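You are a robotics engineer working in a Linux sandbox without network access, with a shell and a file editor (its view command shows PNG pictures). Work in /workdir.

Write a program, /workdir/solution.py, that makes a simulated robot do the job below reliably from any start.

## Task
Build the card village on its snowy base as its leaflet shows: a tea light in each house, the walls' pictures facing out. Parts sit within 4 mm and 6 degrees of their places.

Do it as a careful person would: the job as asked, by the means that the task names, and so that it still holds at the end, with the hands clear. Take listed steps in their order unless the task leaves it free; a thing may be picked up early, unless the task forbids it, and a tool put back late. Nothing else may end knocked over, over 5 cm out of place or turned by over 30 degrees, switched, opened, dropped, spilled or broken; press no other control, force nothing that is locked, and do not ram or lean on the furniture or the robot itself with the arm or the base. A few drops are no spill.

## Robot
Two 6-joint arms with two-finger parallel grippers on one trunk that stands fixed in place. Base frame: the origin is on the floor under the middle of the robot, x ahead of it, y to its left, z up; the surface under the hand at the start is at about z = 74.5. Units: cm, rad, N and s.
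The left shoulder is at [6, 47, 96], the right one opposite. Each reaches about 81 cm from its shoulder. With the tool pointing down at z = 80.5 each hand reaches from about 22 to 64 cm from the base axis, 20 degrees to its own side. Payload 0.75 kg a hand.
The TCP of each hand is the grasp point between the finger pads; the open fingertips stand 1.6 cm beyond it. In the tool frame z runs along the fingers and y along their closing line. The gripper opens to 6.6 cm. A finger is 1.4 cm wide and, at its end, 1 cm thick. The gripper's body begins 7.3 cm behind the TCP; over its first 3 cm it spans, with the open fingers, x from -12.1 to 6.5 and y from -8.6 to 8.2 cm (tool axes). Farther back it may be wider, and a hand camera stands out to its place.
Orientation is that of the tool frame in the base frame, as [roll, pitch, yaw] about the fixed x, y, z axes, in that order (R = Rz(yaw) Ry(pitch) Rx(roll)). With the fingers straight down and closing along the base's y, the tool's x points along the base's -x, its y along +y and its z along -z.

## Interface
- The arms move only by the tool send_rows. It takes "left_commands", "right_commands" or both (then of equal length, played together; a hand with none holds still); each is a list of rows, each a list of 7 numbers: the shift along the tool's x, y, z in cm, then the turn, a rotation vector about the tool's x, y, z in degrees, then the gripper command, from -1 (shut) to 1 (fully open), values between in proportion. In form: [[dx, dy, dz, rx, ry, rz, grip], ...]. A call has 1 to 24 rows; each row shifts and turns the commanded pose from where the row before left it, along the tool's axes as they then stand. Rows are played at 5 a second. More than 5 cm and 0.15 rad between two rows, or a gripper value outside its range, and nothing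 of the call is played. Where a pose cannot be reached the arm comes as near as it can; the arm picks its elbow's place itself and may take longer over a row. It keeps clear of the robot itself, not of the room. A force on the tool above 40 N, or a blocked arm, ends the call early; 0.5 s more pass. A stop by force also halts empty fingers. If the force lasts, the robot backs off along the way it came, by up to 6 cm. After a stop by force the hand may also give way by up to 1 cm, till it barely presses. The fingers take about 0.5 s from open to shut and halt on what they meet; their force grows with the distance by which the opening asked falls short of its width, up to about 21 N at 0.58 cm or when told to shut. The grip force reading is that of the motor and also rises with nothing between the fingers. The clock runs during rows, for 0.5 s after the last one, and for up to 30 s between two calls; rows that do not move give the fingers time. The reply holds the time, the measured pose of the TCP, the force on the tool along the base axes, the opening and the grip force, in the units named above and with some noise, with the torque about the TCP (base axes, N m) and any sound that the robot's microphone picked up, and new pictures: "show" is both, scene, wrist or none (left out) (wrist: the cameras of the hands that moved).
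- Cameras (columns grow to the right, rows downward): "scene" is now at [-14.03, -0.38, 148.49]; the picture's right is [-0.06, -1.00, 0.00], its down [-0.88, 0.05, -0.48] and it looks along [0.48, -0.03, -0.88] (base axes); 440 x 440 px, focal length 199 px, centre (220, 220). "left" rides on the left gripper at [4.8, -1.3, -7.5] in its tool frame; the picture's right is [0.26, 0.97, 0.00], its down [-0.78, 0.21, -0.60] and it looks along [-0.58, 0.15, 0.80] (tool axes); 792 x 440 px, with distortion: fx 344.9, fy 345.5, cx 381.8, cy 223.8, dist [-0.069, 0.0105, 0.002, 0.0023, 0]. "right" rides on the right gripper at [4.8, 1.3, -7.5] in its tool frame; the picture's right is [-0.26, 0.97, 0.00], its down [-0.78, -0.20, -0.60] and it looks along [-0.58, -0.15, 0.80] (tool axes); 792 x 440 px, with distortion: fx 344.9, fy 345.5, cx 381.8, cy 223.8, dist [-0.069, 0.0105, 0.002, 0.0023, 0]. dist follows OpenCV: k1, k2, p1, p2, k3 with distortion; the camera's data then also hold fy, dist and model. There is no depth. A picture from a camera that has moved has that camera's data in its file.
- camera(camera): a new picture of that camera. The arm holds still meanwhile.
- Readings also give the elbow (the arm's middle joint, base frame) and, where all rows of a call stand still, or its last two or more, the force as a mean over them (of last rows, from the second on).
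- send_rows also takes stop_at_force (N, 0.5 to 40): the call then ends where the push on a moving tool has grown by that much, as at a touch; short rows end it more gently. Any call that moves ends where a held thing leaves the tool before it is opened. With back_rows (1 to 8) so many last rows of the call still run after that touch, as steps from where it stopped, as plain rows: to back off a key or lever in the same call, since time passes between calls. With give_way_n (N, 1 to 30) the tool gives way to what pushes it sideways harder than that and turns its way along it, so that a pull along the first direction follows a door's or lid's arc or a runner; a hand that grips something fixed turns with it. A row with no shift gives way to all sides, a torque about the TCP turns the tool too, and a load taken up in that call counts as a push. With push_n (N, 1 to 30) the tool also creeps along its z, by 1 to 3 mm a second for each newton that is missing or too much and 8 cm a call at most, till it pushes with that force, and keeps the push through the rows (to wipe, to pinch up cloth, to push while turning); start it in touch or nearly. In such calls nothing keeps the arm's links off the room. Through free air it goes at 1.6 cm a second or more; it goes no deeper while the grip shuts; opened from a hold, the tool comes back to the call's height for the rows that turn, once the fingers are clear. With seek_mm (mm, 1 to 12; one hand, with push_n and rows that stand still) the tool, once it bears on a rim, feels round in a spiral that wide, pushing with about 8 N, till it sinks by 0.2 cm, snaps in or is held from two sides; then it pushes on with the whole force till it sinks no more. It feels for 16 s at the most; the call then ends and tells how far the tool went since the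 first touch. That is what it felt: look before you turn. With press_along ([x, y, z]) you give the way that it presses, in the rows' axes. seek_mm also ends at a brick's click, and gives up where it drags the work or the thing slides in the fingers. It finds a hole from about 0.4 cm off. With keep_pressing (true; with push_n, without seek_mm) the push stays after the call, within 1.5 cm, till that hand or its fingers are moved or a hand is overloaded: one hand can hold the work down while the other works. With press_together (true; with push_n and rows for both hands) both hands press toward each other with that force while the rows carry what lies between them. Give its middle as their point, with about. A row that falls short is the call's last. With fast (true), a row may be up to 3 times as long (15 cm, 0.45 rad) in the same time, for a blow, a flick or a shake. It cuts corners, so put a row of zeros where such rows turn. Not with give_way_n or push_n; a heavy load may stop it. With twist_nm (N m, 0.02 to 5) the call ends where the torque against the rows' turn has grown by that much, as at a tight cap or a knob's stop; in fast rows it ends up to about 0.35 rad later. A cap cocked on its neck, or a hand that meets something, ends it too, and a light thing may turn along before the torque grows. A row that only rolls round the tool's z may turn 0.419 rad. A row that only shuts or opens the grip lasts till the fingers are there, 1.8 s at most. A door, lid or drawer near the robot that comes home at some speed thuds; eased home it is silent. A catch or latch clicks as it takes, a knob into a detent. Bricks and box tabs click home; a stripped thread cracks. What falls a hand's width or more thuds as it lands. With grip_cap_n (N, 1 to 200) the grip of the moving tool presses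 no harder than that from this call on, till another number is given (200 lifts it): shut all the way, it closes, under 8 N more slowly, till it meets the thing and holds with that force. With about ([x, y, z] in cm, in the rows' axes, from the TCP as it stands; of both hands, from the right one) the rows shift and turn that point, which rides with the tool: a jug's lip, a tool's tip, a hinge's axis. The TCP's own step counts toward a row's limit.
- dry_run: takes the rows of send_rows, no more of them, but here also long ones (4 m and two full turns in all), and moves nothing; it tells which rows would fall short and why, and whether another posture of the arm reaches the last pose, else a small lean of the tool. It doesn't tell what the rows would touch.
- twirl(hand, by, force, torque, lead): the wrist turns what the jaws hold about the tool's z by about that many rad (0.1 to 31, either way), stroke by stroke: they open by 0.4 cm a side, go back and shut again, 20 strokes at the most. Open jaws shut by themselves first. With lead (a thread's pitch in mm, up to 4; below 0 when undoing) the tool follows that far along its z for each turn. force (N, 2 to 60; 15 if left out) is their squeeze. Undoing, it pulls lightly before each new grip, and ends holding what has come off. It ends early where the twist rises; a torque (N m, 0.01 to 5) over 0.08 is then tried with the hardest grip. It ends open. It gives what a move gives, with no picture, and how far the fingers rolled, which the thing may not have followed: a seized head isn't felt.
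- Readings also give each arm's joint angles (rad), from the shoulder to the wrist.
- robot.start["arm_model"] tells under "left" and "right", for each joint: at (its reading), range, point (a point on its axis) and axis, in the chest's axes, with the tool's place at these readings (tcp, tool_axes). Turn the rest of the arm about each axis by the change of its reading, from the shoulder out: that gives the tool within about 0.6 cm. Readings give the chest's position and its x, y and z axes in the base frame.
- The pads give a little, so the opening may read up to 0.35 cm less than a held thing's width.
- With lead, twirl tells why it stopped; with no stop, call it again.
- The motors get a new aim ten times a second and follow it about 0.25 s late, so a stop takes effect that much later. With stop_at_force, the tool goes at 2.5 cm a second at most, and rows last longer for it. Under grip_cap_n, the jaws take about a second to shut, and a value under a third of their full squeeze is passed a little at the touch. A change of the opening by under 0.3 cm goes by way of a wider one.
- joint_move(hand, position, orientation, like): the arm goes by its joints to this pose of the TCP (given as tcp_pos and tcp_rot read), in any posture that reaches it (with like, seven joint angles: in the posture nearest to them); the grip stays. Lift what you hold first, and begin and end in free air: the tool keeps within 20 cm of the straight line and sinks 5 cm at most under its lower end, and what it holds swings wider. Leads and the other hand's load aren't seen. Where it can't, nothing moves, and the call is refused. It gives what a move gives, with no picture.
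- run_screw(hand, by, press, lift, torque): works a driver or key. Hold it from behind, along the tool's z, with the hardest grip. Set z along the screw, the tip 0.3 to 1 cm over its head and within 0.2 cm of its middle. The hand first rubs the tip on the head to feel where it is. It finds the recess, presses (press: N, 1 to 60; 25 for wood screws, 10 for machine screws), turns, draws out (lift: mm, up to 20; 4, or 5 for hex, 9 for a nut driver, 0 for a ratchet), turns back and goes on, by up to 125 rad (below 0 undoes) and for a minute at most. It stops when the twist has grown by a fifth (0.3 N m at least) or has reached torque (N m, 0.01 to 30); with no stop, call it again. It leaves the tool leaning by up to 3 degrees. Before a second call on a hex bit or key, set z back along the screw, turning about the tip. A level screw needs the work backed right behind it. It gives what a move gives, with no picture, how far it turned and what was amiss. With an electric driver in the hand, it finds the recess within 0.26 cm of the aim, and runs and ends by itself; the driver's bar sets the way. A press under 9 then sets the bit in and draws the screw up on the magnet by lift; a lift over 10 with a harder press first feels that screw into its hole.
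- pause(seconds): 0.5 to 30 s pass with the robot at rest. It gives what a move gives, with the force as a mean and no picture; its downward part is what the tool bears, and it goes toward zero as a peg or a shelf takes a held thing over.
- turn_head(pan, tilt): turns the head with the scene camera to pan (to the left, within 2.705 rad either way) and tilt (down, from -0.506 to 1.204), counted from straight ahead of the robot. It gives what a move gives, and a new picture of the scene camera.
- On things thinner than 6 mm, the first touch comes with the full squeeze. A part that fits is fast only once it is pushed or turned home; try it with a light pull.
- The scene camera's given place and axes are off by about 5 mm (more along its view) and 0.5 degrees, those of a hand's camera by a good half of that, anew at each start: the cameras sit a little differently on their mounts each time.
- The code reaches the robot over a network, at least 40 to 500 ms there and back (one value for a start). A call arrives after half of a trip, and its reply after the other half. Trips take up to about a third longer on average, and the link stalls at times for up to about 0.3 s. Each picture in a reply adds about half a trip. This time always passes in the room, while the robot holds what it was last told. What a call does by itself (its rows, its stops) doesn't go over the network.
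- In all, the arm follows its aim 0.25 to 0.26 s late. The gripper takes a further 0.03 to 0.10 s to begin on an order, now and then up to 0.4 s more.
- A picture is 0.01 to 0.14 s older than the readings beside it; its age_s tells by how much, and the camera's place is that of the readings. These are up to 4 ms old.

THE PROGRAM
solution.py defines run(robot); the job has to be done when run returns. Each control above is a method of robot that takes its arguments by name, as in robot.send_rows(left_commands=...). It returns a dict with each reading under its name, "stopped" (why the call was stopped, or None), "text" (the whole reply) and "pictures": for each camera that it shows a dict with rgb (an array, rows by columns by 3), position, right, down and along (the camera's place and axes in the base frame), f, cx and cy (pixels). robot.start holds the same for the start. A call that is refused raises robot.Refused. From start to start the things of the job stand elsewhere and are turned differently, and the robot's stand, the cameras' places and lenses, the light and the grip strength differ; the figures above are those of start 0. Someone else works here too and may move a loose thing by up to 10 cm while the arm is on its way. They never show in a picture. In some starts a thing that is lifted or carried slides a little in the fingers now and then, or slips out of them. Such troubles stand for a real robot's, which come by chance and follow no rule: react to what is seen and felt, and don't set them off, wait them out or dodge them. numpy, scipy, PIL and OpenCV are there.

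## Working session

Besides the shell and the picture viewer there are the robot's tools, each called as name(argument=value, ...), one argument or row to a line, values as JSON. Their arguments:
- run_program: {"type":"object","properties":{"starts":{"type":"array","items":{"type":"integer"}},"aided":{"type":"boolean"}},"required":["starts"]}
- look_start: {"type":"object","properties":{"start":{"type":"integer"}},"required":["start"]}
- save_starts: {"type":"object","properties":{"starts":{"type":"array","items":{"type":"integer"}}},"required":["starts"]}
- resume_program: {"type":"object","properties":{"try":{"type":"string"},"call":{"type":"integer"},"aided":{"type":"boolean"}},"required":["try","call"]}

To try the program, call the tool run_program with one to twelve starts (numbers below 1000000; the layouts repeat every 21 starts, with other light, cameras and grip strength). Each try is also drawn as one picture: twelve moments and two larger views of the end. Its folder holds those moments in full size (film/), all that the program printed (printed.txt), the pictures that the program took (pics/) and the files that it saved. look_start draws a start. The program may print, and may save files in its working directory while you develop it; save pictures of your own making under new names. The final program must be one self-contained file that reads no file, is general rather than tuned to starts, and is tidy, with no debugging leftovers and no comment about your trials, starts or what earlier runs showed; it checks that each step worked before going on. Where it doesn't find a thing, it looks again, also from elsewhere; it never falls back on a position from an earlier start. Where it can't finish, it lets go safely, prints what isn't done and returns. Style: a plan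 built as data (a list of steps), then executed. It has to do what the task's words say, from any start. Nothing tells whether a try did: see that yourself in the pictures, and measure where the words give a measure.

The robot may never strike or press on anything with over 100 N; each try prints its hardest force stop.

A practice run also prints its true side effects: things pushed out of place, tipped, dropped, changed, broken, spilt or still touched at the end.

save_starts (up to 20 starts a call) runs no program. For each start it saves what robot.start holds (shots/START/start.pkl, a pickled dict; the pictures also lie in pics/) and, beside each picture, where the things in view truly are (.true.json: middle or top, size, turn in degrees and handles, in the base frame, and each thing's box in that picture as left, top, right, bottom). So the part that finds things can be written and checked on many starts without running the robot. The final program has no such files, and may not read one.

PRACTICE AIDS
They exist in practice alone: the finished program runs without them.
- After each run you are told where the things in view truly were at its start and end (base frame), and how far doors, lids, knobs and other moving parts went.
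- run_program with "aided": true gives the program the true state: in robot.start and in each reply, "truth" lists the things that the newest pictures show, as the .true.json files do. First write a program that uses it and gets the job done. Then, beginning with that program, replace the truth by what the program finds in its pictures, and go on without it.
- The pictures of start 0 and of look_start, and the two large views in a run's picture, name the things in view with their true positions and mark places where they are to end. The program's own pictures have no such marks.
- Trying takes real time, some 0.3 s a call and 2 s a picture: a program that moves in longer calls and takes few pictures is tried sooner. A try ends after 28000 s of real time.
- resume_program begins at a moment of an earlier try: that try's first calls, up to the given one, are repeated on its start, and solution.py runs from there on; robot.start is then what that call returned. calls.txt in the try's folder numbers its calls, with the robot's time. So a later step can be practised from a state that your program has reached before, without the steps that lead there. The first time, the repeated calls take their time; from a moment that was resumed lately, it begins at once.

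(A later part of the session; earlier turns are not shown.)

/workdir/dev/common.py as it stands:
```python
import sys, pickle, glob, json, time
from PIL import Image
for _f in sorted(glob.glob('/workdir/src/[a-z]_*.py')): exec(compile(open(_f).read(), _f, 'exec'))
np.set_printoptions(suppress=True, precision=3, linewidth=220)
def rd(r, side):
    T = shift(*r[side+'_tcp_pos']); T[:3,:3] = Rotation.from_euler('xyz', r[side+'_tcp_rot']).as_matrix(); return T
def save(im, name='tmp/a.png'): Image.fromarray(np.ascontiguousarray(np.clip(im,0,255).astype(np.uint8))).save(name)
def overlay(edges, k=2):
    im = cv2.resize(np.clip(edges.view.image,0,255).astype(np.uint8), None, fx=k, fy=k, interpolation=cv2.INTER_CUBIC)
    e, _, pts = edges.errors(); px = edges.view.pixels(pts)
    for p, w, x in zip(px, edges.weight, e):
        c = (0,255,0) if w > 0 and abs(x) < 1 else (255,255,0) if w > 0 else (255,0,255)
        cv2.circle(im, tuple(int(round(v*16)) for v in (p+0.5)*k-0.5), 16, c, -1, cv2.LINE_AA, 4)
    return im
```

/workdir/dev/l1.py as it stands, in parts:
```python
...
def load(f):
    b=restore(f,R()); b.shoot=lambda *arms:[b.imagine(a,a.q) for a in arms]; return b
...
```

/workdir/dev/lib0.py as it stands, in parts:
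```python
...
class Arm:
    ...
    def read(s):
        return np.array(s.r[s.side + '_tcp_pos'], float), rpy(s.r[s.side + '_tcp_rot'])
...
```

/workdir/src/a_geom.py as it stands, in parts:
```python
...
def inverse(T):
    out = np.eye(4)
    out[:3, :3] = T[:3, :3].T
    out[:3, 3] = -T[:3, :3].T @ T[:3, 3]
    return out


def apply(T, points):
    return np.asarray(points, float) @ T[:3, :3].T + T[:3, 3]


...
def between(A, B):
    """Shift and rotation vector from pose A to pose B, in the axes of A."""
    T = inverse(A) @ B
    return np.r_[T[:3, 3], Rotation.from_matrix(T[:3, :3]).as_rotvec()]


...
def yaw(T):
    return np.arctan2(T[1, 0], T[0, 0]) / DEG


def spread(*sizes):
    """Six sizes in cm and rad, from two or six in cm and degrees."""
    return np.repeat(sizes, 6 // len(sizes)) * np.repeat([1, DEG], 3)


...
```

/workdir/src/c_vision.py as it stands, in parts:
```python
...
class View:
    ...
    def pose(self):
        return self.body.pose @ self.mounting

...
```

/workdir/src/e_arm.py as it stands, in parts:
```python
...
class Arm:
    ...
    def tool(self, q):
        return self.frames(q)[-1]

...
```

```bash
cd /workdir; cat src/j_run.py; cat dev/mk.sh; cat dev/e17.py; cat dev/harness.py
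```

```text
# ---------------------------------------------------------------- the leaflet, step by step

# A step's tasks (kind, house, side), the lean that its cards are left at, and the leans that other cards must have for it.
# The window walls fit closely, so the walls beside them are first tipped apart like a funnel, and set upright afterwards.
Step = collections.namedtuple("Step", "tasks lean needs")
APART = 5.0
ENDS = [(kind, house, side) for house in PLOTS for kind, side in WALL_SIDES if kind != "window"]
SIDES = [(kind, house, side) for house in PLOTS for kind, side in WALL_SIDES if kind == "window"]
PLAN = [
    Step([("light", house) for house in PLOTS], None, {}),
    Step(ENDS, APART, {}),
    Step(SIDES, 0, {"door": APART, "gable": APART}),
    Step([("roof", house) for house in PLOTS], None, {"door": 0, "gable": 0, "window": 0}),
    Step([("short", house) for house in PLOTS], 0, {"door": 0, "gable": 0}),
    Step([("tall", house) for house in PLOTS], None, {"short": 0}),
]


class Foreman(Builder):
    """Works through the plan; after any trouble it finds out how things stand, and plans anew."""

    def __init__(self, robot):
        super().__init__(robot)
        self.plumbings = collections.Counter()

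    def undone(self, plan):
        """The steps of a plan that are left, each as a list of the jobs that are left of it."""
        done = [part.job.task for part in self.parts if part.job]
        steps = [[Job(self.base, task, step.lean, step.needs) for task in step.tasks if task not in done] for step in plan]
        return [jobs for jobs in steps if jobs]

    def examine(self, part, attempt=0):
        """Looks at a part with the nearer hand, and in every third attempt with the other."""
        arm = sorted(self.arms, key=lambda arm: np.linalg.norm(shoulder(arm.side) - part.pose[:3, 3]))[attempt % 3 == 2]
        self.park(self.other(arm))
        self.watch(arm, part, [part.pose])
        sets = self.look(arm)
        self.note("examined", part.name, support(sets, part), sets=sets)
        return sets

    def straighten(self, needs, houses):
        """Makes sure that the cards of some houses have the leans that are needed."""
        cards = [card for card in self.slotted if card.job and card.job.house in houses and card.kind in needs]
        looks = collections.Counter()
        while True:
            self.track()
            wrong = [card for card in cards if card.sure and abs(card.lean - needs[card.kind]) > 2.8 and self.plumbings[card] < 10]
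            unsure = [card for card in cards if not card.sure and looks[card] < 4]
            if wrong:
                card = min(wrong, key=lambda card: card.kind == "window")
                self.plumbings[card] += 1
                roofs = [part for part in self.riders(self.base)[1:] if part.kind == "roof" and part.covers(card.pose[:3, 3], 0)]
                for part in [arm.held for arm in self.arms if arm.held] + roofs:
                    self.set_aside(part)
                    raise Trouble(f"the {card.name} leans")
                self.plumb(card, needs[card.kind])
                looks.clear()
            elif unsure:
                self.examine(unsure[0], looks[unsure[0]])
                looks[unsure[0]] += 1
            else:
                return

    def advance(self, steps):
        """Does the first of some steps. If its parts are hard to reach, the rack is drawn to a better place first."""
        self.straighten(steps[0][0].needs, [job.house for job in steps[0]])
        for tows in range(4):
            moves = self.schedule(steps[0], iter(range(4)))
            self.note("schedule", moves and [f"{m.part.name}:{m.price:.1f}" for m in moves])
            if tows == 3 or any(arm.held for arm in self.arms) or (moves and (tows or self.hardship(steps[:1]) < 4)):
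                break
            goal = self.handier_rack(steps)
            if goal is None or (moves and np.less(apart(goal, self.rack.pose), (0.8, 2)).all()):
                break
            self.tow(goal)
        if not moves:
            raise NoWay("no hand can bring the next parts to their places")
        for index, move in enumerate(moves):
            self.straighten(move.job.needs, [later.job.house for later in moves[index:]])
            self.deliver(move.part, move.job)

    def inspect(self):
        """Looks the finished village over; whatever sits askew is put on again."""
        for part in [part for part in self.parts if part.kind in ("roof", "tall")]:
            self.check_placed(part, self.examine(part))
        self.straighten({"door": 0, "gable": 0}, PLOTS)

    def recover(self):
        """Notes what has left the fingers."""
        for arm in self.arms:
            if arm.held and arm.opening < 0.1:
                part, arm.held = arm.held, None
                self.stand(part, on_table(part.pose).pose)
                self.doubted.append(part)

    def work(self, plan):
        """Tells whether the plan was carried out."""
        for arm in self.arms:
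            arm.anchor()
        for _ in range(25):
            try:
                if self.rack_home is None:
                    self.survey()
                self.track()
                while self.undone(plan):
                    self.advance(self.undone(plan))
                self.inspect()
                return True
            except Trouble as trouble:
                print("Setback:", trouble)
                self.note("TROUBLE", trouble)
                self.recover()
        return False

    def withdraw(self):
        for arm in self.arms * 3:
            if arm.held:
                with contextlib.suppress(Trouble):
                    self.set_aside(arm.held)
        for arm in self.arms:
            with contextlib.suppress(Trouble):
                self.park(arm)


def run(robot):
    foreman = Foreman(robot)
    finished = foreman.work(PLAN)
    foreman.withdraw()
    left = [f"{job.kind} ({job.house} side)" for jobs in foreman.undone(PLAN) for job in jobs]
    print("The village is built." if finished else f"Not done: {', '.join(left) or 'the last check'}.")
#!/bin/bash
cd /workdir; cat src/*.py dev/harness.py dev/aid.py dev/$1.py > solution.py; python -m py_compile solution.py && echo ok

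_run=run; _init=Foreman.__init__; B=[]
def _i(self,*a): _init(self,*a); B.append(self)
Foreman.__init__=_i
_deliver=Builder.deliver
def deliver(self,*a): _deliver(self,*a); self.views=[]; keep(self)
Builder.deliver=deliver
_survey=Surveyor.survey
def survey(self): _survey(self); keep(self,'survey.pkl')
Surveyor.survey=survey
_recover=Foreman.recover
def recover(self): say(traceback.format_exc()); keep(self,f'trouble{self.robot.n:04d}.pkl'); _recover(self)
Foreman.recover=recover
def run(robot):
    robot=Spy(robot)
    try: _run(robot)
    except Exception as e:
        say(traceback.format_exc()); print(repr(e)); keep(B[0],'crash.pkl')
    finally: dump(B[0])


import pickle, time, os, io, resource, traceback
from PIL import Image
np.set_printoptions(suppress=True, precision=2, linewidth=200)
def overlay(edges, k=2):
    im = cv2.resize(np.clip(edges.view.image,0,255).astype(np.uint8), None, fx=k, fy=k, interpolation=cv2.INTER_CUBIC)
    e, _, pts = edges.errors(); px = edges.view.pixels(pts)
    for p, w, x in zip(px, edges.weight, e):
        c = (0,255,0) if w > 0 and abs(x) < 1 else (255,255,0) if w > 0 else (255,0,255)
        cv2.circle(im, tuple(int(round(v*16)) for v in (p+0.5)*k-0.5), 16, c, -1, cv2.LINE_AA, 4)
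    return im[::-1, ::-1] if edges.view.size[0] > 500 else im
CLOCK=dict(pic=0,move=0,t0=time.time()); MOVES=[]; LOG=[None]
def say(*w):
    if LOG[0] is None: LOG[0]=open('notes.txt','w')
    print(*w,file=LOG[0],flush=True)
class Spy:
    def __init__(s, robot, n=0): s.r, s.n, s.start, s.Refused, s.log, s.last = robot, n, robot.start, robot.Refused, [], robot.start
    def __getattr__(s, name):
        if name.startswith('__'): raise AttributeError(name)
        f = getattr(s.r, name)
        def g(**kw):
            t=time.time(); out = f(**kw); CLOCK['pic' if out.get('pictures') else 'move']+=time.time()-t; s.n += 1; s.last = out
            s.log.append((s.n, name, kw, {k: v for k, v in out.items() if k not in ('pictures', 'text')}))
            for l in out['text'].split('\n'):
                if not l.startswith(('left_', 'right_', 'clock', 'chest', 'head pan')) and 'joints allow' not in l and l.strip() and name != 'camera' and name != 'turn_head': say('   !', s.n, l[:200])
            return out
        return g
def fmt(w):
    if isinstance(w, (tuple, list, np.ndarray)):
        if len(w) and isinstance(w[0], (tuple, list)): return ' '.join(map(fmt,w))
        try: return '[' + ' '.join(str(x) if isinstance(x,(int,np.integer)) else f'{float(x):.2f}' for x in w) + ']'
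        except Exception: return str(w)
    return f'{w:.2f}' if isinstance(w, (float, np.floating)) else str(w)
def note(self, *words, sets=None):
    say(self.robot.n, *map(fmt, words))
    for i, e in enumerate(sets or []):
        Image.fromarray(np.ascontiguousarray(overlay(e))).save(f'o{self.robot.n:04d}_{i}.jpg', quality=85)
Bench.note = note
_play=Arm.play
def play(self, aims, **o):
    q,a=self.q,self.aim
    try: _play(self, aims, **o)
    finally: MOVES.append((self.robot.n,self.side,q,a,np.array(aims),self.q,self.lead.copy()))
Arm.play=play
PNG={}
class P(pickle.Pickler):
    def persistent_id(s, o):
        if isinstance(o, Spy): return 'robot'
        if isinstance(o, Shape): return 'shape'
        if isinstance(o, np.ndarray) and o.ndim==3 and o.size>300000:
            if o.dtype!=np.uint8: return 'shape'
            if id(o) not in PNG:
                if len(PNG)>40: PNG.pop(next(iter(PNG)))
                PNG[id(o)]=o,cv2.imencode('.png',o,[cv2.IMWRITE_PNG_COMPRESSION,1])[1].tobytes()
            return PNG[id(o)][1]
        if isinstance(o, type) and globals().get(o.__name__) is o and o.__module__ != 'builtins' and not hasattr(collections,o.__name__): return o.__name__
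def keep(b, name=None):
    with open(name or f'state{b.robot.n:04d}.pkl', 'wb') as f: P(f).dump(b)
def restore(path, robot):
    class U(pickle.Unpickler):
        def persistent_load(s, pid):
            if isinstance(pid,bytes): return cv2.imdecode(np.frombuffer(pid,np.uint8),1)
            return robot if pid == 'robot' else None if pid=='shape' else globals()[pid]
    b=U(open(path, 'rb')).load()
    if b.base: b.base.shape=base_shape()
    if b.rack: b.rack.shape=rack_shape()
    for p in b.parts:
        p.shape=part_shape(p.kind,p.colour); vars(p).setdefault('lean',0.0); vars(p).setdefault('sure',False)
        if p.place and not hasattr(p.place,'stops'): p.place.stops=(2.6,)
    vars(b).setdefault('plumbings',collections.Counter())
    for a in b.arms: a.forearm.shape=forearm_shape(); a.refresh()
    for v in getattr(b,'views',[])+getattr(b,'latest',[]):
        v.__dict__.pop('image',None)
        for x in v.arms: x.shape=forearm_shape() if 'forearm' in x.name else hand_shape(x.name.split()[0],6.6)
    return b
_shoot=Bench.shoot
def shoot(self,*arms):
    views=_shoot(self,*arms); self.shot=arms; v,l,r=self.views,getattr(self,'latest',[]),getattr(self,'relief',None); self.views=self.latest=[]; self.relief=None
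    keep(self,f'look{self.robot.n:04d}.pkl'); self.views,self.latest,self.relief=v,l,r; return views
Bench.shoot=shoot
def dump(b):
    print('calls',b.robot.n,'real',round(time.time()-CLOCK['t0']),'pic',round(CLOCK['pic']),'move',round(CLOCK['move']),'cpu',round(time.process_time()),'MB',resource.getrusage(0).ru_maxrss//1024)
    pickle.dump(b.robot.log, open('log.pkl', 'wb')); pickle.dump(MOVES,open('moves.pkl','wb'))
```

```bash
cd /workdir; cat dev/sum.py | head -40; python dev/sum.py 022_start44 022_start45 2>&1 | cut -c1-220 | head -120
```

```text
import sys,re
for run in sys.argv[1:]:
    print('==',run); cur=''
    for l in open(f'runs/{run}/notes.txt'):
        w=l.split(); 
        if len(w)<2: continue
        nums=re.findall(r'\[([^\]]*)\]',l)
        if w[1]=='LEG': print(cur); cur=f"{w[0]} {' '.join(l.split('[')[0].split()[2:])}:"
        elif w[1]=='before': cur+=' b'+nums[0].replace(' ','/')
        elif w[1]=='load': cur+=' L'+'+'.join(n.replace(' ','/') for n in nums)
        elif w[1] in('plunged',): v=nums[0].split(); cur+=f' p({v[0]},{v[1]},{v[2]})'
        elif w[1]=='wriggled': cur+=' W'
        elif w[1]=='in': cur+=' in'+nums[0].split()[2]
        elif w[1]=='placed': cur+=' => '+nums[0].replace(' ','/')+' '+nums[1]
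        elif w[0]=='!' or 'Error' in l or w[1] in ('TROUBLE','towed','found','TOW','doubted','resight'): cur+='\n     '+l.strip()[:170]+'\n   '
    print(cur)
== 022_start44

77 light right: b47/48 L24/48+29/42 p(-0.07,0.13,0.09) L28/46+39/43 in0.08 => 89/96 -0.07 0.02 0.03 -0.53 -0.02 0.00
104 light left: b48/48 L40/48+30/46 p(0.18,0.07,0.06) L42/48+38/46 in0.08 => 91/96 0.09 0.04 0.05 -1.32 0.04 0.00
137 red door right: b38/40 L15/18+130/136 p(0.11,-0.04,0.57) L11/16+110/119 in0.03 => 172/184 -0.04 -0.03 -0.03 5.49 -0.03 0.01
173 blue gable right: b39/40 L16/17+140/148 p(0.11,-0.06,0.61) W L17/17+112/133 in0.01 => 177/208 0.02 -0.02 -0.02 5.52 0.02 -0.08
210 blue door left: b35/45 L27/30+180/210 p(-0.07,-0.04,0.16) L29/30+154/193 in-0.00 => 228/252 -0.00 -0.02 -0.02 5.49 -0.01 -0.05
244 red gable right: b34/38 L23/27+90/105 p(-0.02,0.00,0.22) L25/27+75/88 in0.00
     275 TROUBLE the right arm cannot go straight there
   
275 red gable right: b33/40 L15/17+115/126 p(-0.18,0.09,0.56) L15/17+97/113 in0.07 => 158/183 -0.02 -0.01 -0.03 5.50 0.01 -0.15
316 blue window right: b24/24 L6/7+162/191 L6/7+159/184 p(-0.10,0.09,0.60) L6/7+123/168 in-0.04 => 215/242 -0.03 -0.01 -0.04 0.13 0.03 -0.11
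350 blue window right: b23/24 L4/7+79/109 L4/7+37/59 p(0.10,-0.12,0.74) L4/7+12/21 in0.02 => 46/69 0.00 0.00 -0.00 -0.15 -0.02 0.04
384 red window right: b23/24 L16/21+58/77 L14/20+62/77 p(0.08,0.27,0.83)
     417 resight red window 43 99 63.90 [0.00 0.00 0.00 0.00 0.00 0.00]
    L14/27+29/72 p(0.10,-0.09,0.69)
     425 resight red window 20 57 34.00 [0.00 0.00 0.00 0.00 0.00 0.00]
    L10/18+10/39 in0.10 => 50/110 0.00 -0.01 0.01 -0.22 0.00 0.01
     430 resight red window 50 110 73.00 [0.00 0.00 0.00 0.00 0.00 0.00]
    b40/40
445 red window left: b37/42 L23/30+111/111 L21/30+111/115 p(-0.06,0.08,0.51) L5/15+78/94 in0.02 => 137/151 -0.02 0.01 -0.03 -0.03 0.03 -0.05
475 red window right: b20/24 L12/19+110/125 L10/21+98/131 p(0.02,0.07,0.30) L11/17+69/113 in0.01 => 123/176 -0.02 0.00 -0.05 0.02 0.03 -0.32 b58/60 b37/40 b38/40
574 roof right: b53/53
     591 TROUBLE the fingers do not get round the roof
   
591 roof right: b109/110 L66/72+75/98 L68/72+72/98 => 151/223 -0.03 0.01 -0.06 0.06 -0.06 -0.05
626 roof right: b98/108
     649 TROUBLE the fingers missed the roof
   
649 roof right:
     653 resight roof 10 60 21.00 [0.00 0.00 0.00 0.00 0.00 0.00]
    b10/60
     653 TROUBLE the roof is not where it was
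   
     656 found roof [-2.11 -0.28 0.00 0.00 0.00 0.43]
   
656 roof right: b48/51 L52/53+68/95 L52/53+71/94 => 102/150 -0.04 0.00 -0.07 -0.20 -0.07 0.11
720 short right: b28/30 L27/30+51/88 p(-0.04,-0.08,0.76) L25/30+45/74 in0.03 => 86/145 -0.02 -0.02 0.01 0.06 -0.01 -0.01
774 short left: b25/30 L22/25+82/95 p(-0.15,-0.07,0.67) L17/24+65/81 in0.14 => 118/143 -0.04 -0.01 0.01 0.03 -0.01 0.08
809 tall right: b38/42 L25/40+120/141 L25/39+116/137 p(0.08,0.08,2.68) L26/40+81/134 in0.02 => 127/196 -0.02 0.04 -0.02 0.72 0.19 -0.01
841 tall right: b24/27
     ! 856 right hand out of reach, approached as far as the arm can: row 1 (row 1: joint 2 at its end (1 is at the shoulder); short by 0.4 cm and 0.0 rad)
   
     857 TROUBLE the right arm was stopped: out of reach
   
857 tall right: b25/26 L16/20+108/130 L15/20+113/138 p(0.02,0.12,3.03) L15/23+64/114 in0.58 => 117/195 -0.04 -0.02 0.00 0.53 0.03 0.07 => 135/188 -0.02 -0.02 -0.04 -0.15 -0.01 0.01 => 107/164 0.04 0.00 0.01 0.86 -0.04 0.
== 022_start45

77 light right: b48/48 L28/44+24/26 p(-0.13,0.03,0.11) L35/44+24/24 in0.09 => 91/96 0.11 -0.03 0.06 1.26 -0.00 0.00
102 light right: b44/48 L26/45+29/44 p(-0.09,0.00,0.05) L34/44+36/45 in0.07 => 89/96 -0.06 -0.00 0.04 -0.01 -0.01 0.00
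     129 TOW blue window right [2.00 -3.46 0.01 -0.00 -0.00 10.32]
    b17/24
     156 found rack [-0.13 -0.09 -0.04 0.00 0.00 -1.87]
   
     156 towed [-0.12 0.16 -0.04 0.00 0.00 -2.57]
   
156 red door right: b36/40 L11/14+132/137 p(0.16,-0.03,0.56) L11/14+112/119 in0.01 => 170/197 0.01 -0.03 -0.02 5.48 -0.00 0.11
183 blue gable right: b38/40 L12/15+91/132 p(-0.12,0.06,0.60) L11/14+68/111 in0.02 => 122/192 -0.00 -0.03 -0.00 5.33 0.01 -0.11
211 blue door left: b40/40 L17/17+180/207 p(0.15,0.05,0.66) W L14/16+172/205 in0.58 L17/17+177/208 p(0.08,-0.16,0.83) W L14/16+162/191 in0.06 => 246/273 0.01 -0.01 -0.02 5.51 0.03 -0.14
253 red gable right: b33/40 L13/14+113/120 p(-0.18,0.03,0.60) L14/14+89/106 in-0.04 => 161/192 -0.01 -0.02 -0.01 5.16 0.02 -0.12
298 blue window right: b21/24 L2/8+150/163 L3/8+148/157 p(0.10,0.03,0.56) L3/9+108/130 in-0.04 => 187/210 0.03 0.00 -0.04 0.15 0.07 0.03 b38/40
349 blue window right: b40/40 L33/37+73/110 L25/35+50/69 p(-0.00,-0.07,0.50)
     371 resight blue window 27 62 43.10 [0.00 0.00 0.00 0.00 0.00 0.00]
    L12/30+15/32 in-0.02 => 76/110 -0.00 -0.00 -0.01 -0.13 0.00 0.03
377 red window right: b23/24 L14/18+35/49 L10/21+62/74 p(-0.04,-0.09,0.75)
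     403 resight red window 10 62 21.00 [0.00 0.00 0.00 0.00 0.00 0.00]
    L1/18+9/44
     406 TROUBLE the red window is not seen in the fingers
   
415 red window right: L14/20+107/132 L12/19+79/128 p(-0.00,0.03,0.51) L10/21+74/114 in-0.09 => 144/176 0.03 -0.01 -0.05 0.06 0.01 -0.20
436 red window left: b46/46 L19/20+110/146 p(-0.06,0.03,0.50) L18/20+99/132 in-0.09 => 163/198 -0.03 0.00 -0.06 0.20 -0.04 0.08
468 red window right: b24/24 L20/24+65/78 L19/23+65/74 p(0.16,0.00,0.61) W L16/22+47/63 in0.50 L19/23+54/71 p(-0.03,-0.00,0.37) L16/23+35/53 in-0.07 => 84/108 -0.01 0.01 -0.01 -0.16 0.00 0.04 b65/75 b34/40 b49/69 b65/67 
589 roof right: b130/134 L80/102+69/90 L72/102+42/93 => 180/234 -0.02 0.00 -0.06 -0.40 0.02 -0.02
614 roof left: b93/107 L67/82+63/97 L69/82+67/98 => 175/202 0.04 0.02 -0.08 0.00 -0.09 0.01
675 short right: b21/30 L22/27+53/89 p(-0.05,-0.00,0.58) L18/27+45/75 in0.09 => 94/145 0.04 -0.01 0.01 -0.01 0.03 -0.04
707 short left: b25/30 L20/26+67/94 p(-0.07,-0.02,0.48) L21/26+46/70 in-0.02 => 101/133 0.02 0.00 -0.00 -0.10 0.00 0.07
744 tall right: b29/44 L24/37+93/141 L21/37+95/137 p(0.19,0.06,2.61) L23/37+84/127 in-0.02 => 136/192 -0.05 -0.01 -0.02 0.28 -0.01 -0.02
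775 tall right: b25/28 L14/18+109/128 L14/18+106/124 p(0.05,-0.15,2.34) L16/18+61/116 in-0.09 => 113/178 0.06 -0.02 0.01 -0.39 0.03 0.04 => 77/145 0.04 -0.01 0.01 0.15 0.11 -0.00 => 127/206 -0.06 0.00 -0.01 0.16 0.03 -0.
```

```bash
cd /workdir; ls runs/022_start44 | tr '\n' ' ' | cut -c1-3000; cat dev/l1.py; cat dev/sh.py; cat dev/end.py
```

```text
calls.txt film.png look0051.pkl look0100.pkl look0112.pkl look0120.pkl look0134.pkl look0137.pkl look0144.pkl look0161.pkl look0166.pkl look0173.pkl look0197.pkl look0204.pkl look0210.pkl look0217.pkl look0227.pkl look0236.pkl look0244.pkl look0253.pkl look0266.pkl look0271.pkl look0283.pkl look0293.pkl look0301.pkl look0311.pkl look0320.pkl look0330.pkl look0333.pkl look0338.pkl look0345.pkl look0350.pkl look0354.pkl look0390.pkl look0398.pkl look0404.pkl look0417.pkl look0425.pkl look0430.pkl look0437.pkl look0443.pkl look0463.pkl look0467.pkl look0472.pkl look0475.pkl look0483.pkl look0496.pkl look0505.pkl look0511.pkl look0516.pkl look0523.pkl look0532.pkl look0535.pkl look0540.pkl look0547.pkl look0550.pkl look0555.pkl look0566.pkl look0570.pkl look0574.pkl look0578.pkl look0595.pkl look0614.pkl look0618.pkl look0626.pkl look0634.pkl look0653.pkl look0656.pkl look0660.pkl look0669.pkl look0673.pkl look0702.pkl look0724.pkl look0736.pkl look0742.pkl look0755.pkl look0763.pkl look0769.pkl look0796.pkl look0803.pkl look0809.pkl look0816.pkl look0828.pkl look0838.pkl look0841.pkl look0847.pkl look0860.pkl look0902.pkl look0906.pkl look0909.pkl look0912.pkl moves.pkl notes.txt o0010_0.jpg o0014_0.jpg o0018_0.jpg o0022_0.jpg o0026_0.jpg o0029_0.jpg o0044_0.jpg o0047_0.jpg o0051_0.jpg o0056_0.jpg o0060_0.jpg o0063_0.jpg o0081_0.jpg o0093_0.jpg o0093_1.jpg o0100_0.jpg o0100_1.jpg o0104_0.jpg o0104_1.jpg o0112_0.jpg o0120_0.jpg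 o0120_1.jpg o0134_0.jpg o0134_1.jpg o0137_0.jpg o0137_1.jpg o0144_0.jpg o0161_0.jpg o0161_1.jpg o0166_0.jpg o0166_1.jpg o0173_0.jpg o0173_1.jpg o0179_0.jpg o0197_0.jpg o0197_1.jpg o0204_0.jpg o0204_1.jpg o0210_0.jpg o0210_1.jpg o0217_0.jpg o0227_0.jpg o0227_1.jpg o0236_0.jpg o0236_1.jpg o0244_0.jpg o0244_1.jpg o0253_0.jpg o0266_0.jpg o0266_1.jpg o0271_0.jpg o0271_1.jpg o0283_0.jpg o0293_0.jpg o0293_1.jpg o0301_0.jpg o0301_1.jpg o0311_0.jpg o0311_1.jpg o0316_0.jpg o0320_0.jpg o0330_0.jpg o0330_1.jpg o0333_0.jpg o0333_1.jpg o0338_0.jpg o0338_1.jpg o0345_0.jpg o0345_1.jpg o0350_0.jpg o0354_0.jpg o0370_0.jpg o0370_1.jpg o0373_0.jpg o0373_1.jpg o0379_0.jpg o0379_1.jpg o0384_0.jpg o0384_1.jpg o0390_0.jpg o0398_0.jpg o0398_1.jpg o0404_0.jpg o0404_1.jpg o0417_0.jpg o0417_1.jpg o0425_0.jpg o0425_1.jpg o0430_0.jpg o0430_1.jpg o0437_0.jpg o0443_0.jpg o0445_0.jpg o0452_0.jpg o0463_0.jpg o0463_1.jpg o0467_0.jpg o0467_1.jpg o0472_0.jpg o0472_1.jpg o0475_0.jpg o0475_1.jpg o0483_0.jpg o0496_0.jpg o0496_1.jpg o0505_0.jpg o0505_1.jpg o0511_0.jpg o0511_1.jpg o0516_0.jpg o0516_1.jpg o0523_0.jpg o0532_0.jpg o0535_0.jpg o0540_0.jpg o0543_0.jpg o0547_0.jpg o0550_0.jpg o0555_0.jpg o0566_0.jpg o0570_0.jpg o0574_0.jpg o0578_0.jpg o0595_0.jpg o0614_0.jpg o0614_1.jpg o0618_0.jpg o0618_1.jpg o0626_0.jpg o0626_1.jpg o0634_0.jpg o0653_0.jpg o0660_0.jpg o0669_0.jpg o0669_1.jpg o0673_0.jpg o0673_1.jpg o0678_0.jpg o0678_1.jpg o0685_0.jpg o0687_0.jpg o0693_0.jpg o0698_0.jpg o0702_0.jpg o0706_0.jpg o0709_0.jpg o0715_0.jpg o0720_0.jpg o0724_0.jpg o0736_0.jpg o073
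exec(open('dev/common.py').read()); exec(open('dev/harness.py').read())
class R: n=0
Bench.note=lambda *a,**k: None
def load(f):
    b=restore(f,R()); b.shoot=lambda *arms:[b.imagine(a,a.q) for a in arms]; return b
def label(b,p):
    o=p.place.offset; h='r' if o[0,3]<0 else 'b'
    return h+p.kind[0]+('' if p.kind!='window' else 'i' if abs(o[0,3])<4 else 'o')
if __name__=='__main__':
  run=sys.argv[1]
  for f in sorted(glob.glob(f'runs/{run}/look*.pkl')):
    n=int(f[-8:-4])
    if not int(sys.argv[2])<=n<=int(sys.argv[3]): continue
    b=load(f); b.look(*b.shot); out=[]
    for p in b.riders(b.base)[1:]:
        if not p.place.slot: continue
        res=[]
        for lean in (-5.7,0,5.7):
            p.pose=p.place.pose@turn(X,lean)
            sets,_=fit(b.latest,[p],b.things,[Tie(p,p.pose,(0.08,0.04,0.03,0.6,0.2,0.3))],(3,1.5))
            w=sum((e.weight*(abs(e.errors()[0])<1)).sum() for e in sets)
            res.append((w,between(p.place.pose,p.pose)[3]/DEG))
        p.pose=p.place.pose
        k=int(np.argmax([r[0] for r in res])); s=sorted(r[0] for r in res)
        if s[2]>8: out.append(f"{label(b,p)}:{'-0+'[k]}{abs(res[k][1]):.1f}({s[2]:.0f}/{s[1]:.0f})")
    print(n,''.join(a.side[0] for a in b.shot),*out,flush=True)
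import sys, numpy as np
from PIL import Image
# sh.py cols scale crop(x0,y0,x1,y1 or -) files...
cols, scale, crop, files = int(sys.argv[1]), float(sys.argv[2]), sys.argv[3], sys.argv[4:]
ims=[]
for f in files:
    im=Image.open(f).convert('RGB')
    if f.endswith(('left.png','right.png')): im=im.rotate(180).resize((1584,880),Image.LANCZOS)
    if crop!='-': im=im.crop(tuple(map(int,crop.split(','))))
    ims.append(im.resize((int(im.size[0]*scale),int(im.size[1]*scale)),Image.LANCZOS))
w,h=max(i.size[0] for i in ims),max(i.size[1] for i in ims)
W=Image.new('RGB',(cols*w,((len(ims)+cols-1)//cols)*h))
for i,im in enumerate(ims): W.paste(im,((i%cols)*w,(i//cols)*h))
W.save('/workdir/tmp/b.png')
# end.py: paste "truly, at the end" lines on stdin
import sys,re,numpy as np
exec(open('dev/common.py').read())
for line in sys.stdin:
    if 'middle' not in line: continue
    T=[(n.strip(),np.array(eval(c)),float(a)) for n,c,a in re.findall(r'([a-z \-]+) middle (\[[^\]]*\]), turned (-?[\d.]+)',line)]
    _,c,a=[t for t in T if t[0].endswith('village base')][0]; B=shift(*c[:2],TABLE+BOARD)@turn(Z,a); out=[]
    for n,c,t in T:
        p=apply(inverse(B),c); k=n.split()[0]; h='red' if p[0]<0 else 'blue'; x,y=PLOTS[h]
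        want={'door':(x,y-2.95),'gable':(x,y+2.95),'window':(x+2.95*np.sign(p[0]-x),y),'snowy':(x,y),'battery':(x,y),'short':LAWNS[h],'tall':LAWNS[h]}.get(k)
        if want: out.append(f"{h[0]}{k[:4]}({p[0]-want[0]:.2f},{p[1]-want[1]:.2f},z{p[2]:.1f})")
    print(line[:3],*out)
```

```bash
cd /workdir; sed -n '/^244 /,/^284 /p' runs/022_start44/notes.txt | cut -c1-200 | head -60; echo ......; sed -n '/^574 /,/^660 /p' runs/022_start44/notes.txt | grep -v leans | cut -c1-200 | head -90
```

```text
244 leans red-door:5.4 blue-door:5.5 blue-gable:5.4
244 placed [228 252] [-0.00 -0.02 -0.02 5.49 -0.01 -0.05]
244 DONE blue door
244 LEG red gable right [-1.50 0.00 -5.60 0.00 25.00 0.00]
253 leans red-door:5.4 blue-door:5.5 blue-gable:5.4
253 before red gable [34 38] 3.60
258 shut 0.14 [0.26 0.10 -0.11 0.27 -0.01 0.21]
259 lifted [0.02 -0.03 -0.47 -0.43 -0.23 -0.00] 0.45
266 leans red-door:5.4 blue-door:5.5 blue-gable:5.6
266 load [23 27] [90 105] 0.14
266 hover [0.19 -0.26 -0.45 0.21 -0.68 0.11] hold [0.16 0.00 -0.14 -0.03 -0.49 -0.06]
267 way [-0.13 0.03 -0.37 0.50 0.08 0.11] 0.10
268 settled 0.70 [0.08 -0.07 1.00 -0.06 -0.04 0.10]
269 plunged [-0.02 0.00 0.22 0.29 0.48 0.04] 0.06
270 sunk [-0.01 -0.02 0.06 0.39 0.77 -0.12] 0.16
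271 leans red-door:5.4 blue-door:5.5 blue-gable:5.5
271 load [25 27] [75 88] 0.14
271 in [0.02 -0.01 0.00 0.41 0.98 0.03]
271 down [0.02 -0.01 0.00 0.41 0.98 0.03] 0.18
274 pinched red gable 5.00 0.64 [-0.20 -0.11 0.02 -0.12 0.40 0.35] 0.73
275 TROUBLE the right arm cannot go straight there
Traceback (most recent call last):
  File "solution.py", line 2033, in work
    self.advance(self.undone(plan))
    ~~~~~~~~~~~~^^^^^^^^^^^^^^^^^^^
  File "solution.py", line 2007, in advance
    self.deliver(move.part, move.job)
    ~~~~~~~~~~~~^^^^^^^^^^^^^^^^^^^^^
  File "solution.py", line 2161, in deliver
    def deliver(self,*a): _deliver(self,*a); self.views=[]; keep(self)
                          ~~~~~~~~^^^^^^^^^
  File "solution.py", line 1867, in deliver
    self.carry(part, legs, job.lean)
    ~~~~~~~~~~^^^^^^^^^^^^^^^^^^^^^^
  File "solution.py", line 1860, in carry
    self.put(part, leg, lean if leg is legs[-1] else None)
    ~~~~~~~~^^^^^^^^^^^^^^^^^^^^^^^^^^^^^^^^^^^^^^^^^^^^^^
  File "solution.py", line 1842, in put
    self.back_off(arm)
    ~~~~~~~~~~~~~^^^^^
  File "solution.py", line 1750, in back_off
    arm.line(arm.hand.pose @ shift(z=-BACK))
    ~~~~~~~~^^^^^^^^^^^^^^^^^^^^^^^^^^^^^^^^
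  File "solution.py", line 870, in line
    raise NoWay(f"the {self.side} arm cannot go straight there")
<run_path>.NoWay: the right arm cannot go straight there

275 schedule ['red gable:1.0']
275 LEG red gable right [-0.00 0.00 -6.50 -0.00 -0.00 -180.00]
283 leans red-door:5.4? blue-door:5.5 red-gable:5.5 blue-gable:5.5
283 before red gable [33 40] 3.60
287 shut 0.20 [-0.11 -0.05 -0.12 -0.18 0.13 0.02]
288 lifted [-0.08 0.04 -0.00 -0.05 -0.03 -0.10] 0.24
293 leans red-door:5.3 blue-door:5.5 blue-gable:5.5
293 load [15 17] [115 126] 0.20
293 hover [0.24 0.06 -0.42 -0.02 -0.26 0.74] hold [0.12 0.01 -0.14 0.01 0.00 0.63]
294 way [-0.24 0.12 -0.20 -0.13 0.15 0.18] 0.21
298 settled 0.29 [0.10 -0.10 1.26 -0.59 -0.65 -0.05]
299 plunged [-0.18 0.09 0.56 -0.13 -0.02 0.06] 0.40
300 sunk [-0.08 0.07 0.13 -0.02 0.21 0.05] 0.37
......
574 examined blue door [192 200]
574 schedule ['roof:1.2', 'roof:1.4']
574 LEG roof right [0.41 0.00 -6.06 0.00 -20.00 0.00]
578 before roof [53 53] 5.00
591 TROUBLE the fingers do not get round the roof
Traceback (most recent call last):
  File "solution.py", line 2033, in work
    self.advance(self.undone(plan))
    ~~~~~~~~~~~~^^^^^^^^^^^^^^^^^^^
  File "solution.py", line 2007, in advance
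    self.deliver(move.part, move.job)
    ~~~~~~~~~~~~^^^^^^^^^^^^^^^^^^^^^
  File "solution.py", line 2161, in deliver
    def deliver(self,*a): _deliver(self,*a); self.views=[]; keep(self)
                          ~~~~~~~~^^^^^^^^^
  File "solution.py", line 1867, in deliver
    self.carry(part, legs, job.lean)
    ~~~~~~~~~~^^^^^^^^^^^^^^^^^^^^^^
  File "solution.py", line 1859, in carry
    self.take(part, leg)
    ~~~~~~~~~^^^^^^^^^^^
  File "solution.py", line 1722, in take
    self.grasp(part, arm, leg.grip, leg.pick.place)
    ~~~~~~~~~~^^^^^^^^^^^^^^^^^^^^^^^^^^^^^^^^^^^^^
  File "solution.py", line 1697, in grasp
    raise Trouble(f"the fingers do not get round the {part.name}")
<run_path>.Trouble: the fingers do not get round the roof

591 schedule ['roof:1.2', 'roof:1.3']
591 LEG roof right [-0.41 0.00 -6.06 0.00 20.00 0.00]
595 before roof [109 110] 5.00
607 shut 1.68 [0.18 0.17 0.29 0.20 -0.01 -0.23]
608 lifted [0.11 -0.11 -0.26 -0.22 -0.41 0.47] 0.28
614 load [66 72] [75 98] 1.68
614 hover [0.35 -0.49 -0.50 -1.65 -0.53 -0.26] hold [0.16 -0.02 0.18 -0.80 0.07 -0.71]
615 way [0.21 -0.33 -0.30 -0.47 -0.38 0.32] 0.02
618 load [68 72] [72 98] 1.68
623 down [0.15 -0.04 0.44 -0.47 -0.35 0.40] 0.07
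626 placed [151 223] [-0.03 0.01 -0.06 0.06 -0.06 -0.05]
626 DONE blue roof
626 LEG roof right [-0.51 0.00 -6.03 0.00 25.00 0.00]
634 before roof [98 108] 5.00
646 shut 0.00 [0.15 -0.04 0.12 -0.47 -2.16 -0.28]
649 TROUBLE the fingers missed the roof
Traceback (most recent call last):
  File "solution.py", line 2033, in work
    self.advance(self.undone(plan))
    ~~~~~~~~~~~~^^^^^^^^^^^^^^^^^^^
  File "solution.py", line 2007, in advance
    self.deliver(move.part, move.job)
    ~~~~~~~~~~~~^^^^^^^^^^^^^^^^^^^^^
  File "solution.py", line 2161, in deliver
    def deliver(self,*a): _deliver(self,*a); self.views=[]; keep(self)
                          ~~~~~~~~^^^^^^^^^
  File "solution.py", line 1867, in deliver
    self.carry(part, legs, job.lean)
    ~~~~~~~~~~^^^^^^^^^^^^^^^^^^^^^^
  File "solution.py", line 1859, in carry
    self.take(part, leg)
    ~~~~~~~~~^^^^^^^^^^^
  File "solution.py", line 1722, in take
    self.grasp(part, arm, leg.grip, leg.pick.place)
    ~~~~~~~~~~^^^^^^^^^^^^^^^^^^^^^^^^^^^^^^^^^^^^^
  File "solution.py", line 1701, in grasp
    raise Trouble(f"the fingers missed the {part.name}")
<run_path>.Trouble: the fingers missed the roof

649 schedule ['roof:1.3']
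649 LEG roof right [0.51 0.00 -6.03 0.00 -25.00 0.00]
653 resight roof 10 60 21.00 [0.00 0.00 0.00 0.00 0.00 0.00]
653 before roof [10 60] 5.00
653 TROUBLE the roof is not where it was
Traceback (most recent call last):
  File "solution.py", line 2033, in work
    self.advance(self.undone(plan))
    ~~~~~~~~~~~~^^^^^^^^^^^^^^^^^^^
  File "solution.py", line 2007, in advance
    self.deliver(move.part, move.job)
    ~~~~~~~~~~~~^^^^^^^^^^^^^^^^^^^^^
  File "solution.py", line 2161, in deliver
    def deliver(self,*a): _deliver(self,*a); self.views=[]; keep(self)
                          ~~~~~~~~^^^^^^^^^
  File "solution.py", line 1867, in deliver
    self.carry(part, legs, job.lean)
    ~~~~~~~~~~^^^^^^^^^^^^^^^^^^^^^^
  File "solution.py", line 1859, in carry
    self.take(part, leg)
    ~~~~~~~~~^^^^^^^^^^^
  File "solution.py", line 1722, in take
    self.grasp(part, arm, leg.grip, leg.pick.place)
```

```bash
cd /workdir; python dev/sh.py 2 0.5 - runs/022_start44/o0578_0.jpg runs/022_start44/o0595_0.jpg runs/022_start44/o0634_0.jpg runs/022_start44/o0653_0.jpg
```

```text
(no output)
```

View /workdir/tmp/b.png

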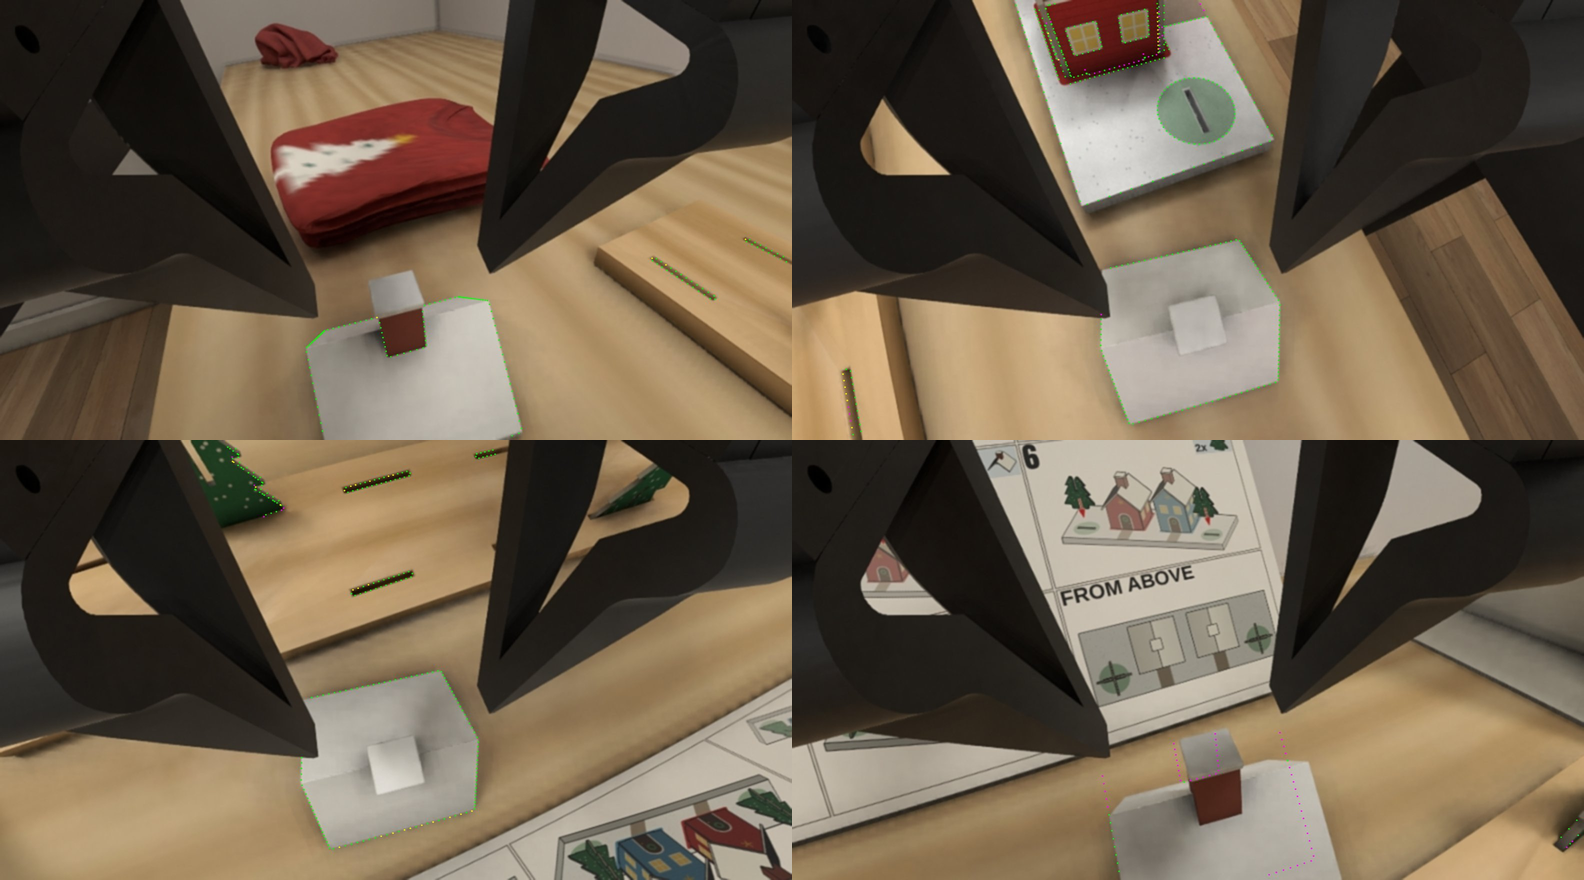

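```bash
cd /workdir; cat > dev/g2.py <<'EOF'
exec(open('dev/l1.py').read().split("if __name__")[0])
run,look,n0,n1=sys.argv[1],int(sys.argv[2]),int(sys.argv[2]),int(sys.argv[3])
b=load(f'runs/{run}/look{look:04d}.pkl'); arm=b.shot[0]; b.look(*b.shot)
M=pickle.load(open(f'runs/{run}/moves.pkl','rb')); L=pickle.load(open(f'runs/{run}/log.pkl','rb'))
part=min(b.parts,key=lambda p:np.linalg.norm(p.pose[:3,3]-arm.hand.pose[:3,3]))
print(part.name,part.pose[:3,3],yaw(part.pose),'trim',between(np.eye(4),arm.trim)/spread(1,1))
for n,side,q0,a0,aims,q1,lead in M:
    if n0<n<=n1 and side==arm.side:
        T=inverse(part.pose)@arm.tool(q1); r=[l for l in L if l[0]==n][0][3]
        print(n,len(aims),'tip',apply(T,[[0,0,1.6]])[0],'q',q1,'behind',(aims[-1]-q1)*1000,'F',r[side+'_force'],r[side+'_gripper_width'])
EOF
python dev/g2.py 022_start44 578 591; python dev/g2.py 022_start44 634 649
```

```text
Traceback (most recent call last):
  File "/workdir/dev/g2.py", line 4, in <module>
    M=pickle.load(open(f'runs/{run}/moves.pkl','rb')); L=pickle.load(open(f'runs/{run}/log.pkl','rb'))
                                                                     ~~~~^^^^^^^^^^^^^^^^^^^^^^^^^^^^
FileNotFoundError: [Errno 2] No such file or directory: 'runs/022_start44/log.pkl'
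Traceback (most recent call last):
  File "/workdir/dev/g2.py", line 4, in <module>
    M=pickle.load(open(f'runs/{run}/moves.pkl','rb')); L=pickle.load(open(f'runs/{run}/log.pkl','rb'))
                                                                     ~~~~^^^^^^^^^^^^^^^^^^^^^^^^^^^^
FileNotFoundError: [Errno 2] No such file or directory: 'runs/022_start44/log.pkl'
```

```bash
cd /workdir; ls runs/022_start44 | grep -v -E '^(look|o0|state)' ; sed -i "s/; L=pickle.load(open(f'runs\/{run}\/log.pkl','rb'))//; s/; r=\[l for l in L if l\[0\]==n\]\[0\]\[3\]//; s/,'F',r\[side+'_force'\],r\[side+'_gripper_width'\]//" dev/g2.py; python dev/g2.py 022_start44 578 591; python dev/g2.py 022_start44 634 649
```

```text
calls.txt
film.png
moves.pkl
notes.txt
printed.txt
solution.py
trouble0275.pkl
trouble0591.pkl
trouble0649.pkl
trouble0653.pkl
trouble0857.pkl
roof [37.7   9.86 74.5 ] 80.08163341315726 trim [ 0.03  0.05  0.04  0.01 -0.   -0.  ]
579 9 tip [ 0.19 -0.22  4.1 ] q [ 1.02  1.06  0.74  0.14  1.04 -0.46] behind [ 14.03 -39.49  34.34  -4.71 -27.37   6.89]
580 3 tip [ 0.31 -0.14  4.14] q [ 1.03  1.06  0.74  0.14  1.04 -0.46] behind [ 14.92 -52.54  39.46  -3.35 -24.05   6.87]
581 3 tip [-0.06  0.07  4.11] q [ 1.03  1.05  0.74  0.14  1.06 -0.46] behind [ 15.77 -56.99  41.44  -2.41 -18.41   7.79]
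582 3 tip [0.86 0.03 5.31] q [ 1.03  1.05  0.71  0.14  1.06 -0.45] behind [ 11.24 -60.3   28.25  -1.42 -16.75   3.94]
583 3 tip [0.46 0.2  4.25] q [ 1.03  1.07  0.71  0.14  1.07 -0.45] behind [ -2.14 -31.71  43.85  -2.99 -12.86   4.36]
584 3 tip [0.37 0.17 4.28] q [ 1.03  1.07  0.71  0.14  1.07 -0.46] behind [ -4.03 -52.25  47.53  -5.27 -14.19   7.37]
585 3 tip [0.23 0.19 4.22] q [ 1.03  1.06  0.72  0.14  1.07 -0.46] behind [ -5.71 -56.6   48.96  -7.16 -17.4    8.1 ]
586 3 tip [0.08 0.13 4.17] q [ 1.03  1.06  0.73  0.14  1.07 -0.46] behind [ -6.22 -56.49  39.5   -8.49 -12.62   8.  ]
587 3 tip [-0.06  0.1   4.17] q [ 1.03  1.06  0.73  0.14  1.07 -0.46] behind [ -5.33 -57.76  33.69  -9.59 -13.81   9.4 ]
588 3 tip [ 0.17 -0.63  4.93] q [ 1.02  1.06  0.71  0.14  1.08 -0.45] behind [  2.58 -62.95  26.68  -4.68 -23.78   4.87]
589 3 tip [ 0.12 -0.55  4.2 ] q [ 1.02  1.07  0.71  0.13  1.07 -0.45] behind [ 16.63 -28.24  27.22  -3.26 -12.98   4.58]
590 3 tip [ 0.17 -0.56  4.21] q [ 1.02  1.07  0.71  0.13  1.07 -0.46] behind [ 16.58 -29.26  28.82  -4.21 -11.76   4.91]
591 11 tip [-1.56 -0.49  8.36] q [ 1.01  0.93  0.84  0.14  1.09 -0.47] behind [ -0.74 -62.5   24.29  -0.67  -6.94   3.97]
roof [ 67.63 -22.89  74.5 ] 170.9430789643012 trim [-0.15 -0.06  0.1   0.05  0.09  0.09]
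635 10 tip [ 0.04 -0.32  4.18] q [ 0.46  1.1   0.67 -0.29  1.05 -2.45] behind [ -3.69 -51.4   44.81  -8.48 -31.56   5.08]
636 3 tip [-0.37 -0.22  4.53] q [ 0.46  1.11  0.65 -0.29  1.05 -2.46] behind [ -3.9  -63.26  61.31 -10.36 -33.88  11.92]
637 3 tip [-0.05  0.1   4.28] q [ 0.46  1.1   0.67 -0.29  1.06 -2.46] behind [ -5.57 -60.73  50.32  -7.19 -12.6    9.7 ]
638 3 tip [-0.65 -0.2   5.78] q [ 0.46  1.1   0.62 -0.29  1.08 -2.46] behind [ -4.54 -64.25  52.91  -9.77 -36.01  12.94]
639 3 tip [-0.26 -0.02  3.85] q [ 0.45  1.13  0.62 -0.29  1.07 -2.46] behind [ -3.38 -47.75  58.49  -1.57 -28.81  10.02]
640 3 tip [0.17 0.3  3.27] q [ 0.45  1.13  0.64 -0.28  1.08 -2.46] behind [ -2.42 -68.11  52.59  -5.15 -19.66  12.19]
641 3 tip [-0.67 -0.33  5.19] q [ 0.45  1.13  0.58 -0.28  1.1  -2.46] behind [ -2.8  -82.94  65.64  -9.46 -38.62  14.17]
642 3 tip [-0.22  0.09  4.79] q [ 0.45  1.13  0.59 -0.28  1.12 -2.48] behind [ -3.25 -81.16  68.15  -8.7  -29.2    4.59]
643 3 tip [0.31 0.3  3.33] q [ 0.45  1.14  0.61 -0.27  1.11 -2.48] behind [ -2.99 -39.08  41.76  -1.53 -19.9    7.31]
644 3 tip [-0.24 -0.16  4.41] q [ 0.45  1.14  0.58 -0.26  1.11 -2.48] behind [ -2.49 -68.56  41.09 -10.45 -28.35  10.34]
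645 3 tip [-0.32 -0.11  4.46] q [ 0.45  1.14  0.57 -0.27  1.12 -2.48] behind [ -3.43 -74.    49.94  -8.51 -29.93  12.44]
646 3 tip [-0.3  -0.03  4.5 ] q [ 0.45  1.14  0.58 -0.27  1.12 -2.48] behind [ -3.11 -72.25  47.97  -6.63 -32.27  11.88]
647 3 tip [-0.3  -0.02  4.6 ] q [ 0.45  1.14  0.56 -0.27  1.13 -2.49] behind [  0.07 -50.92  51.08  -3.67 -28.67   5.22]
648 3 tip [-0.33 -0.07  4.75] q [ 0.45  1.15  0.55 -0.26  1.14 -2.49] behind [ -0.14 -54.56  63.65  -5.36 -38.14   7.89]
649 11 tip [ 1.77 -0.49  8.59] q [ 0.48  1.01  0.7  -0.26  1.15 -2.48] behind [  7.37 -81.22  57.67  -7.98 -24.21  14.94]
```

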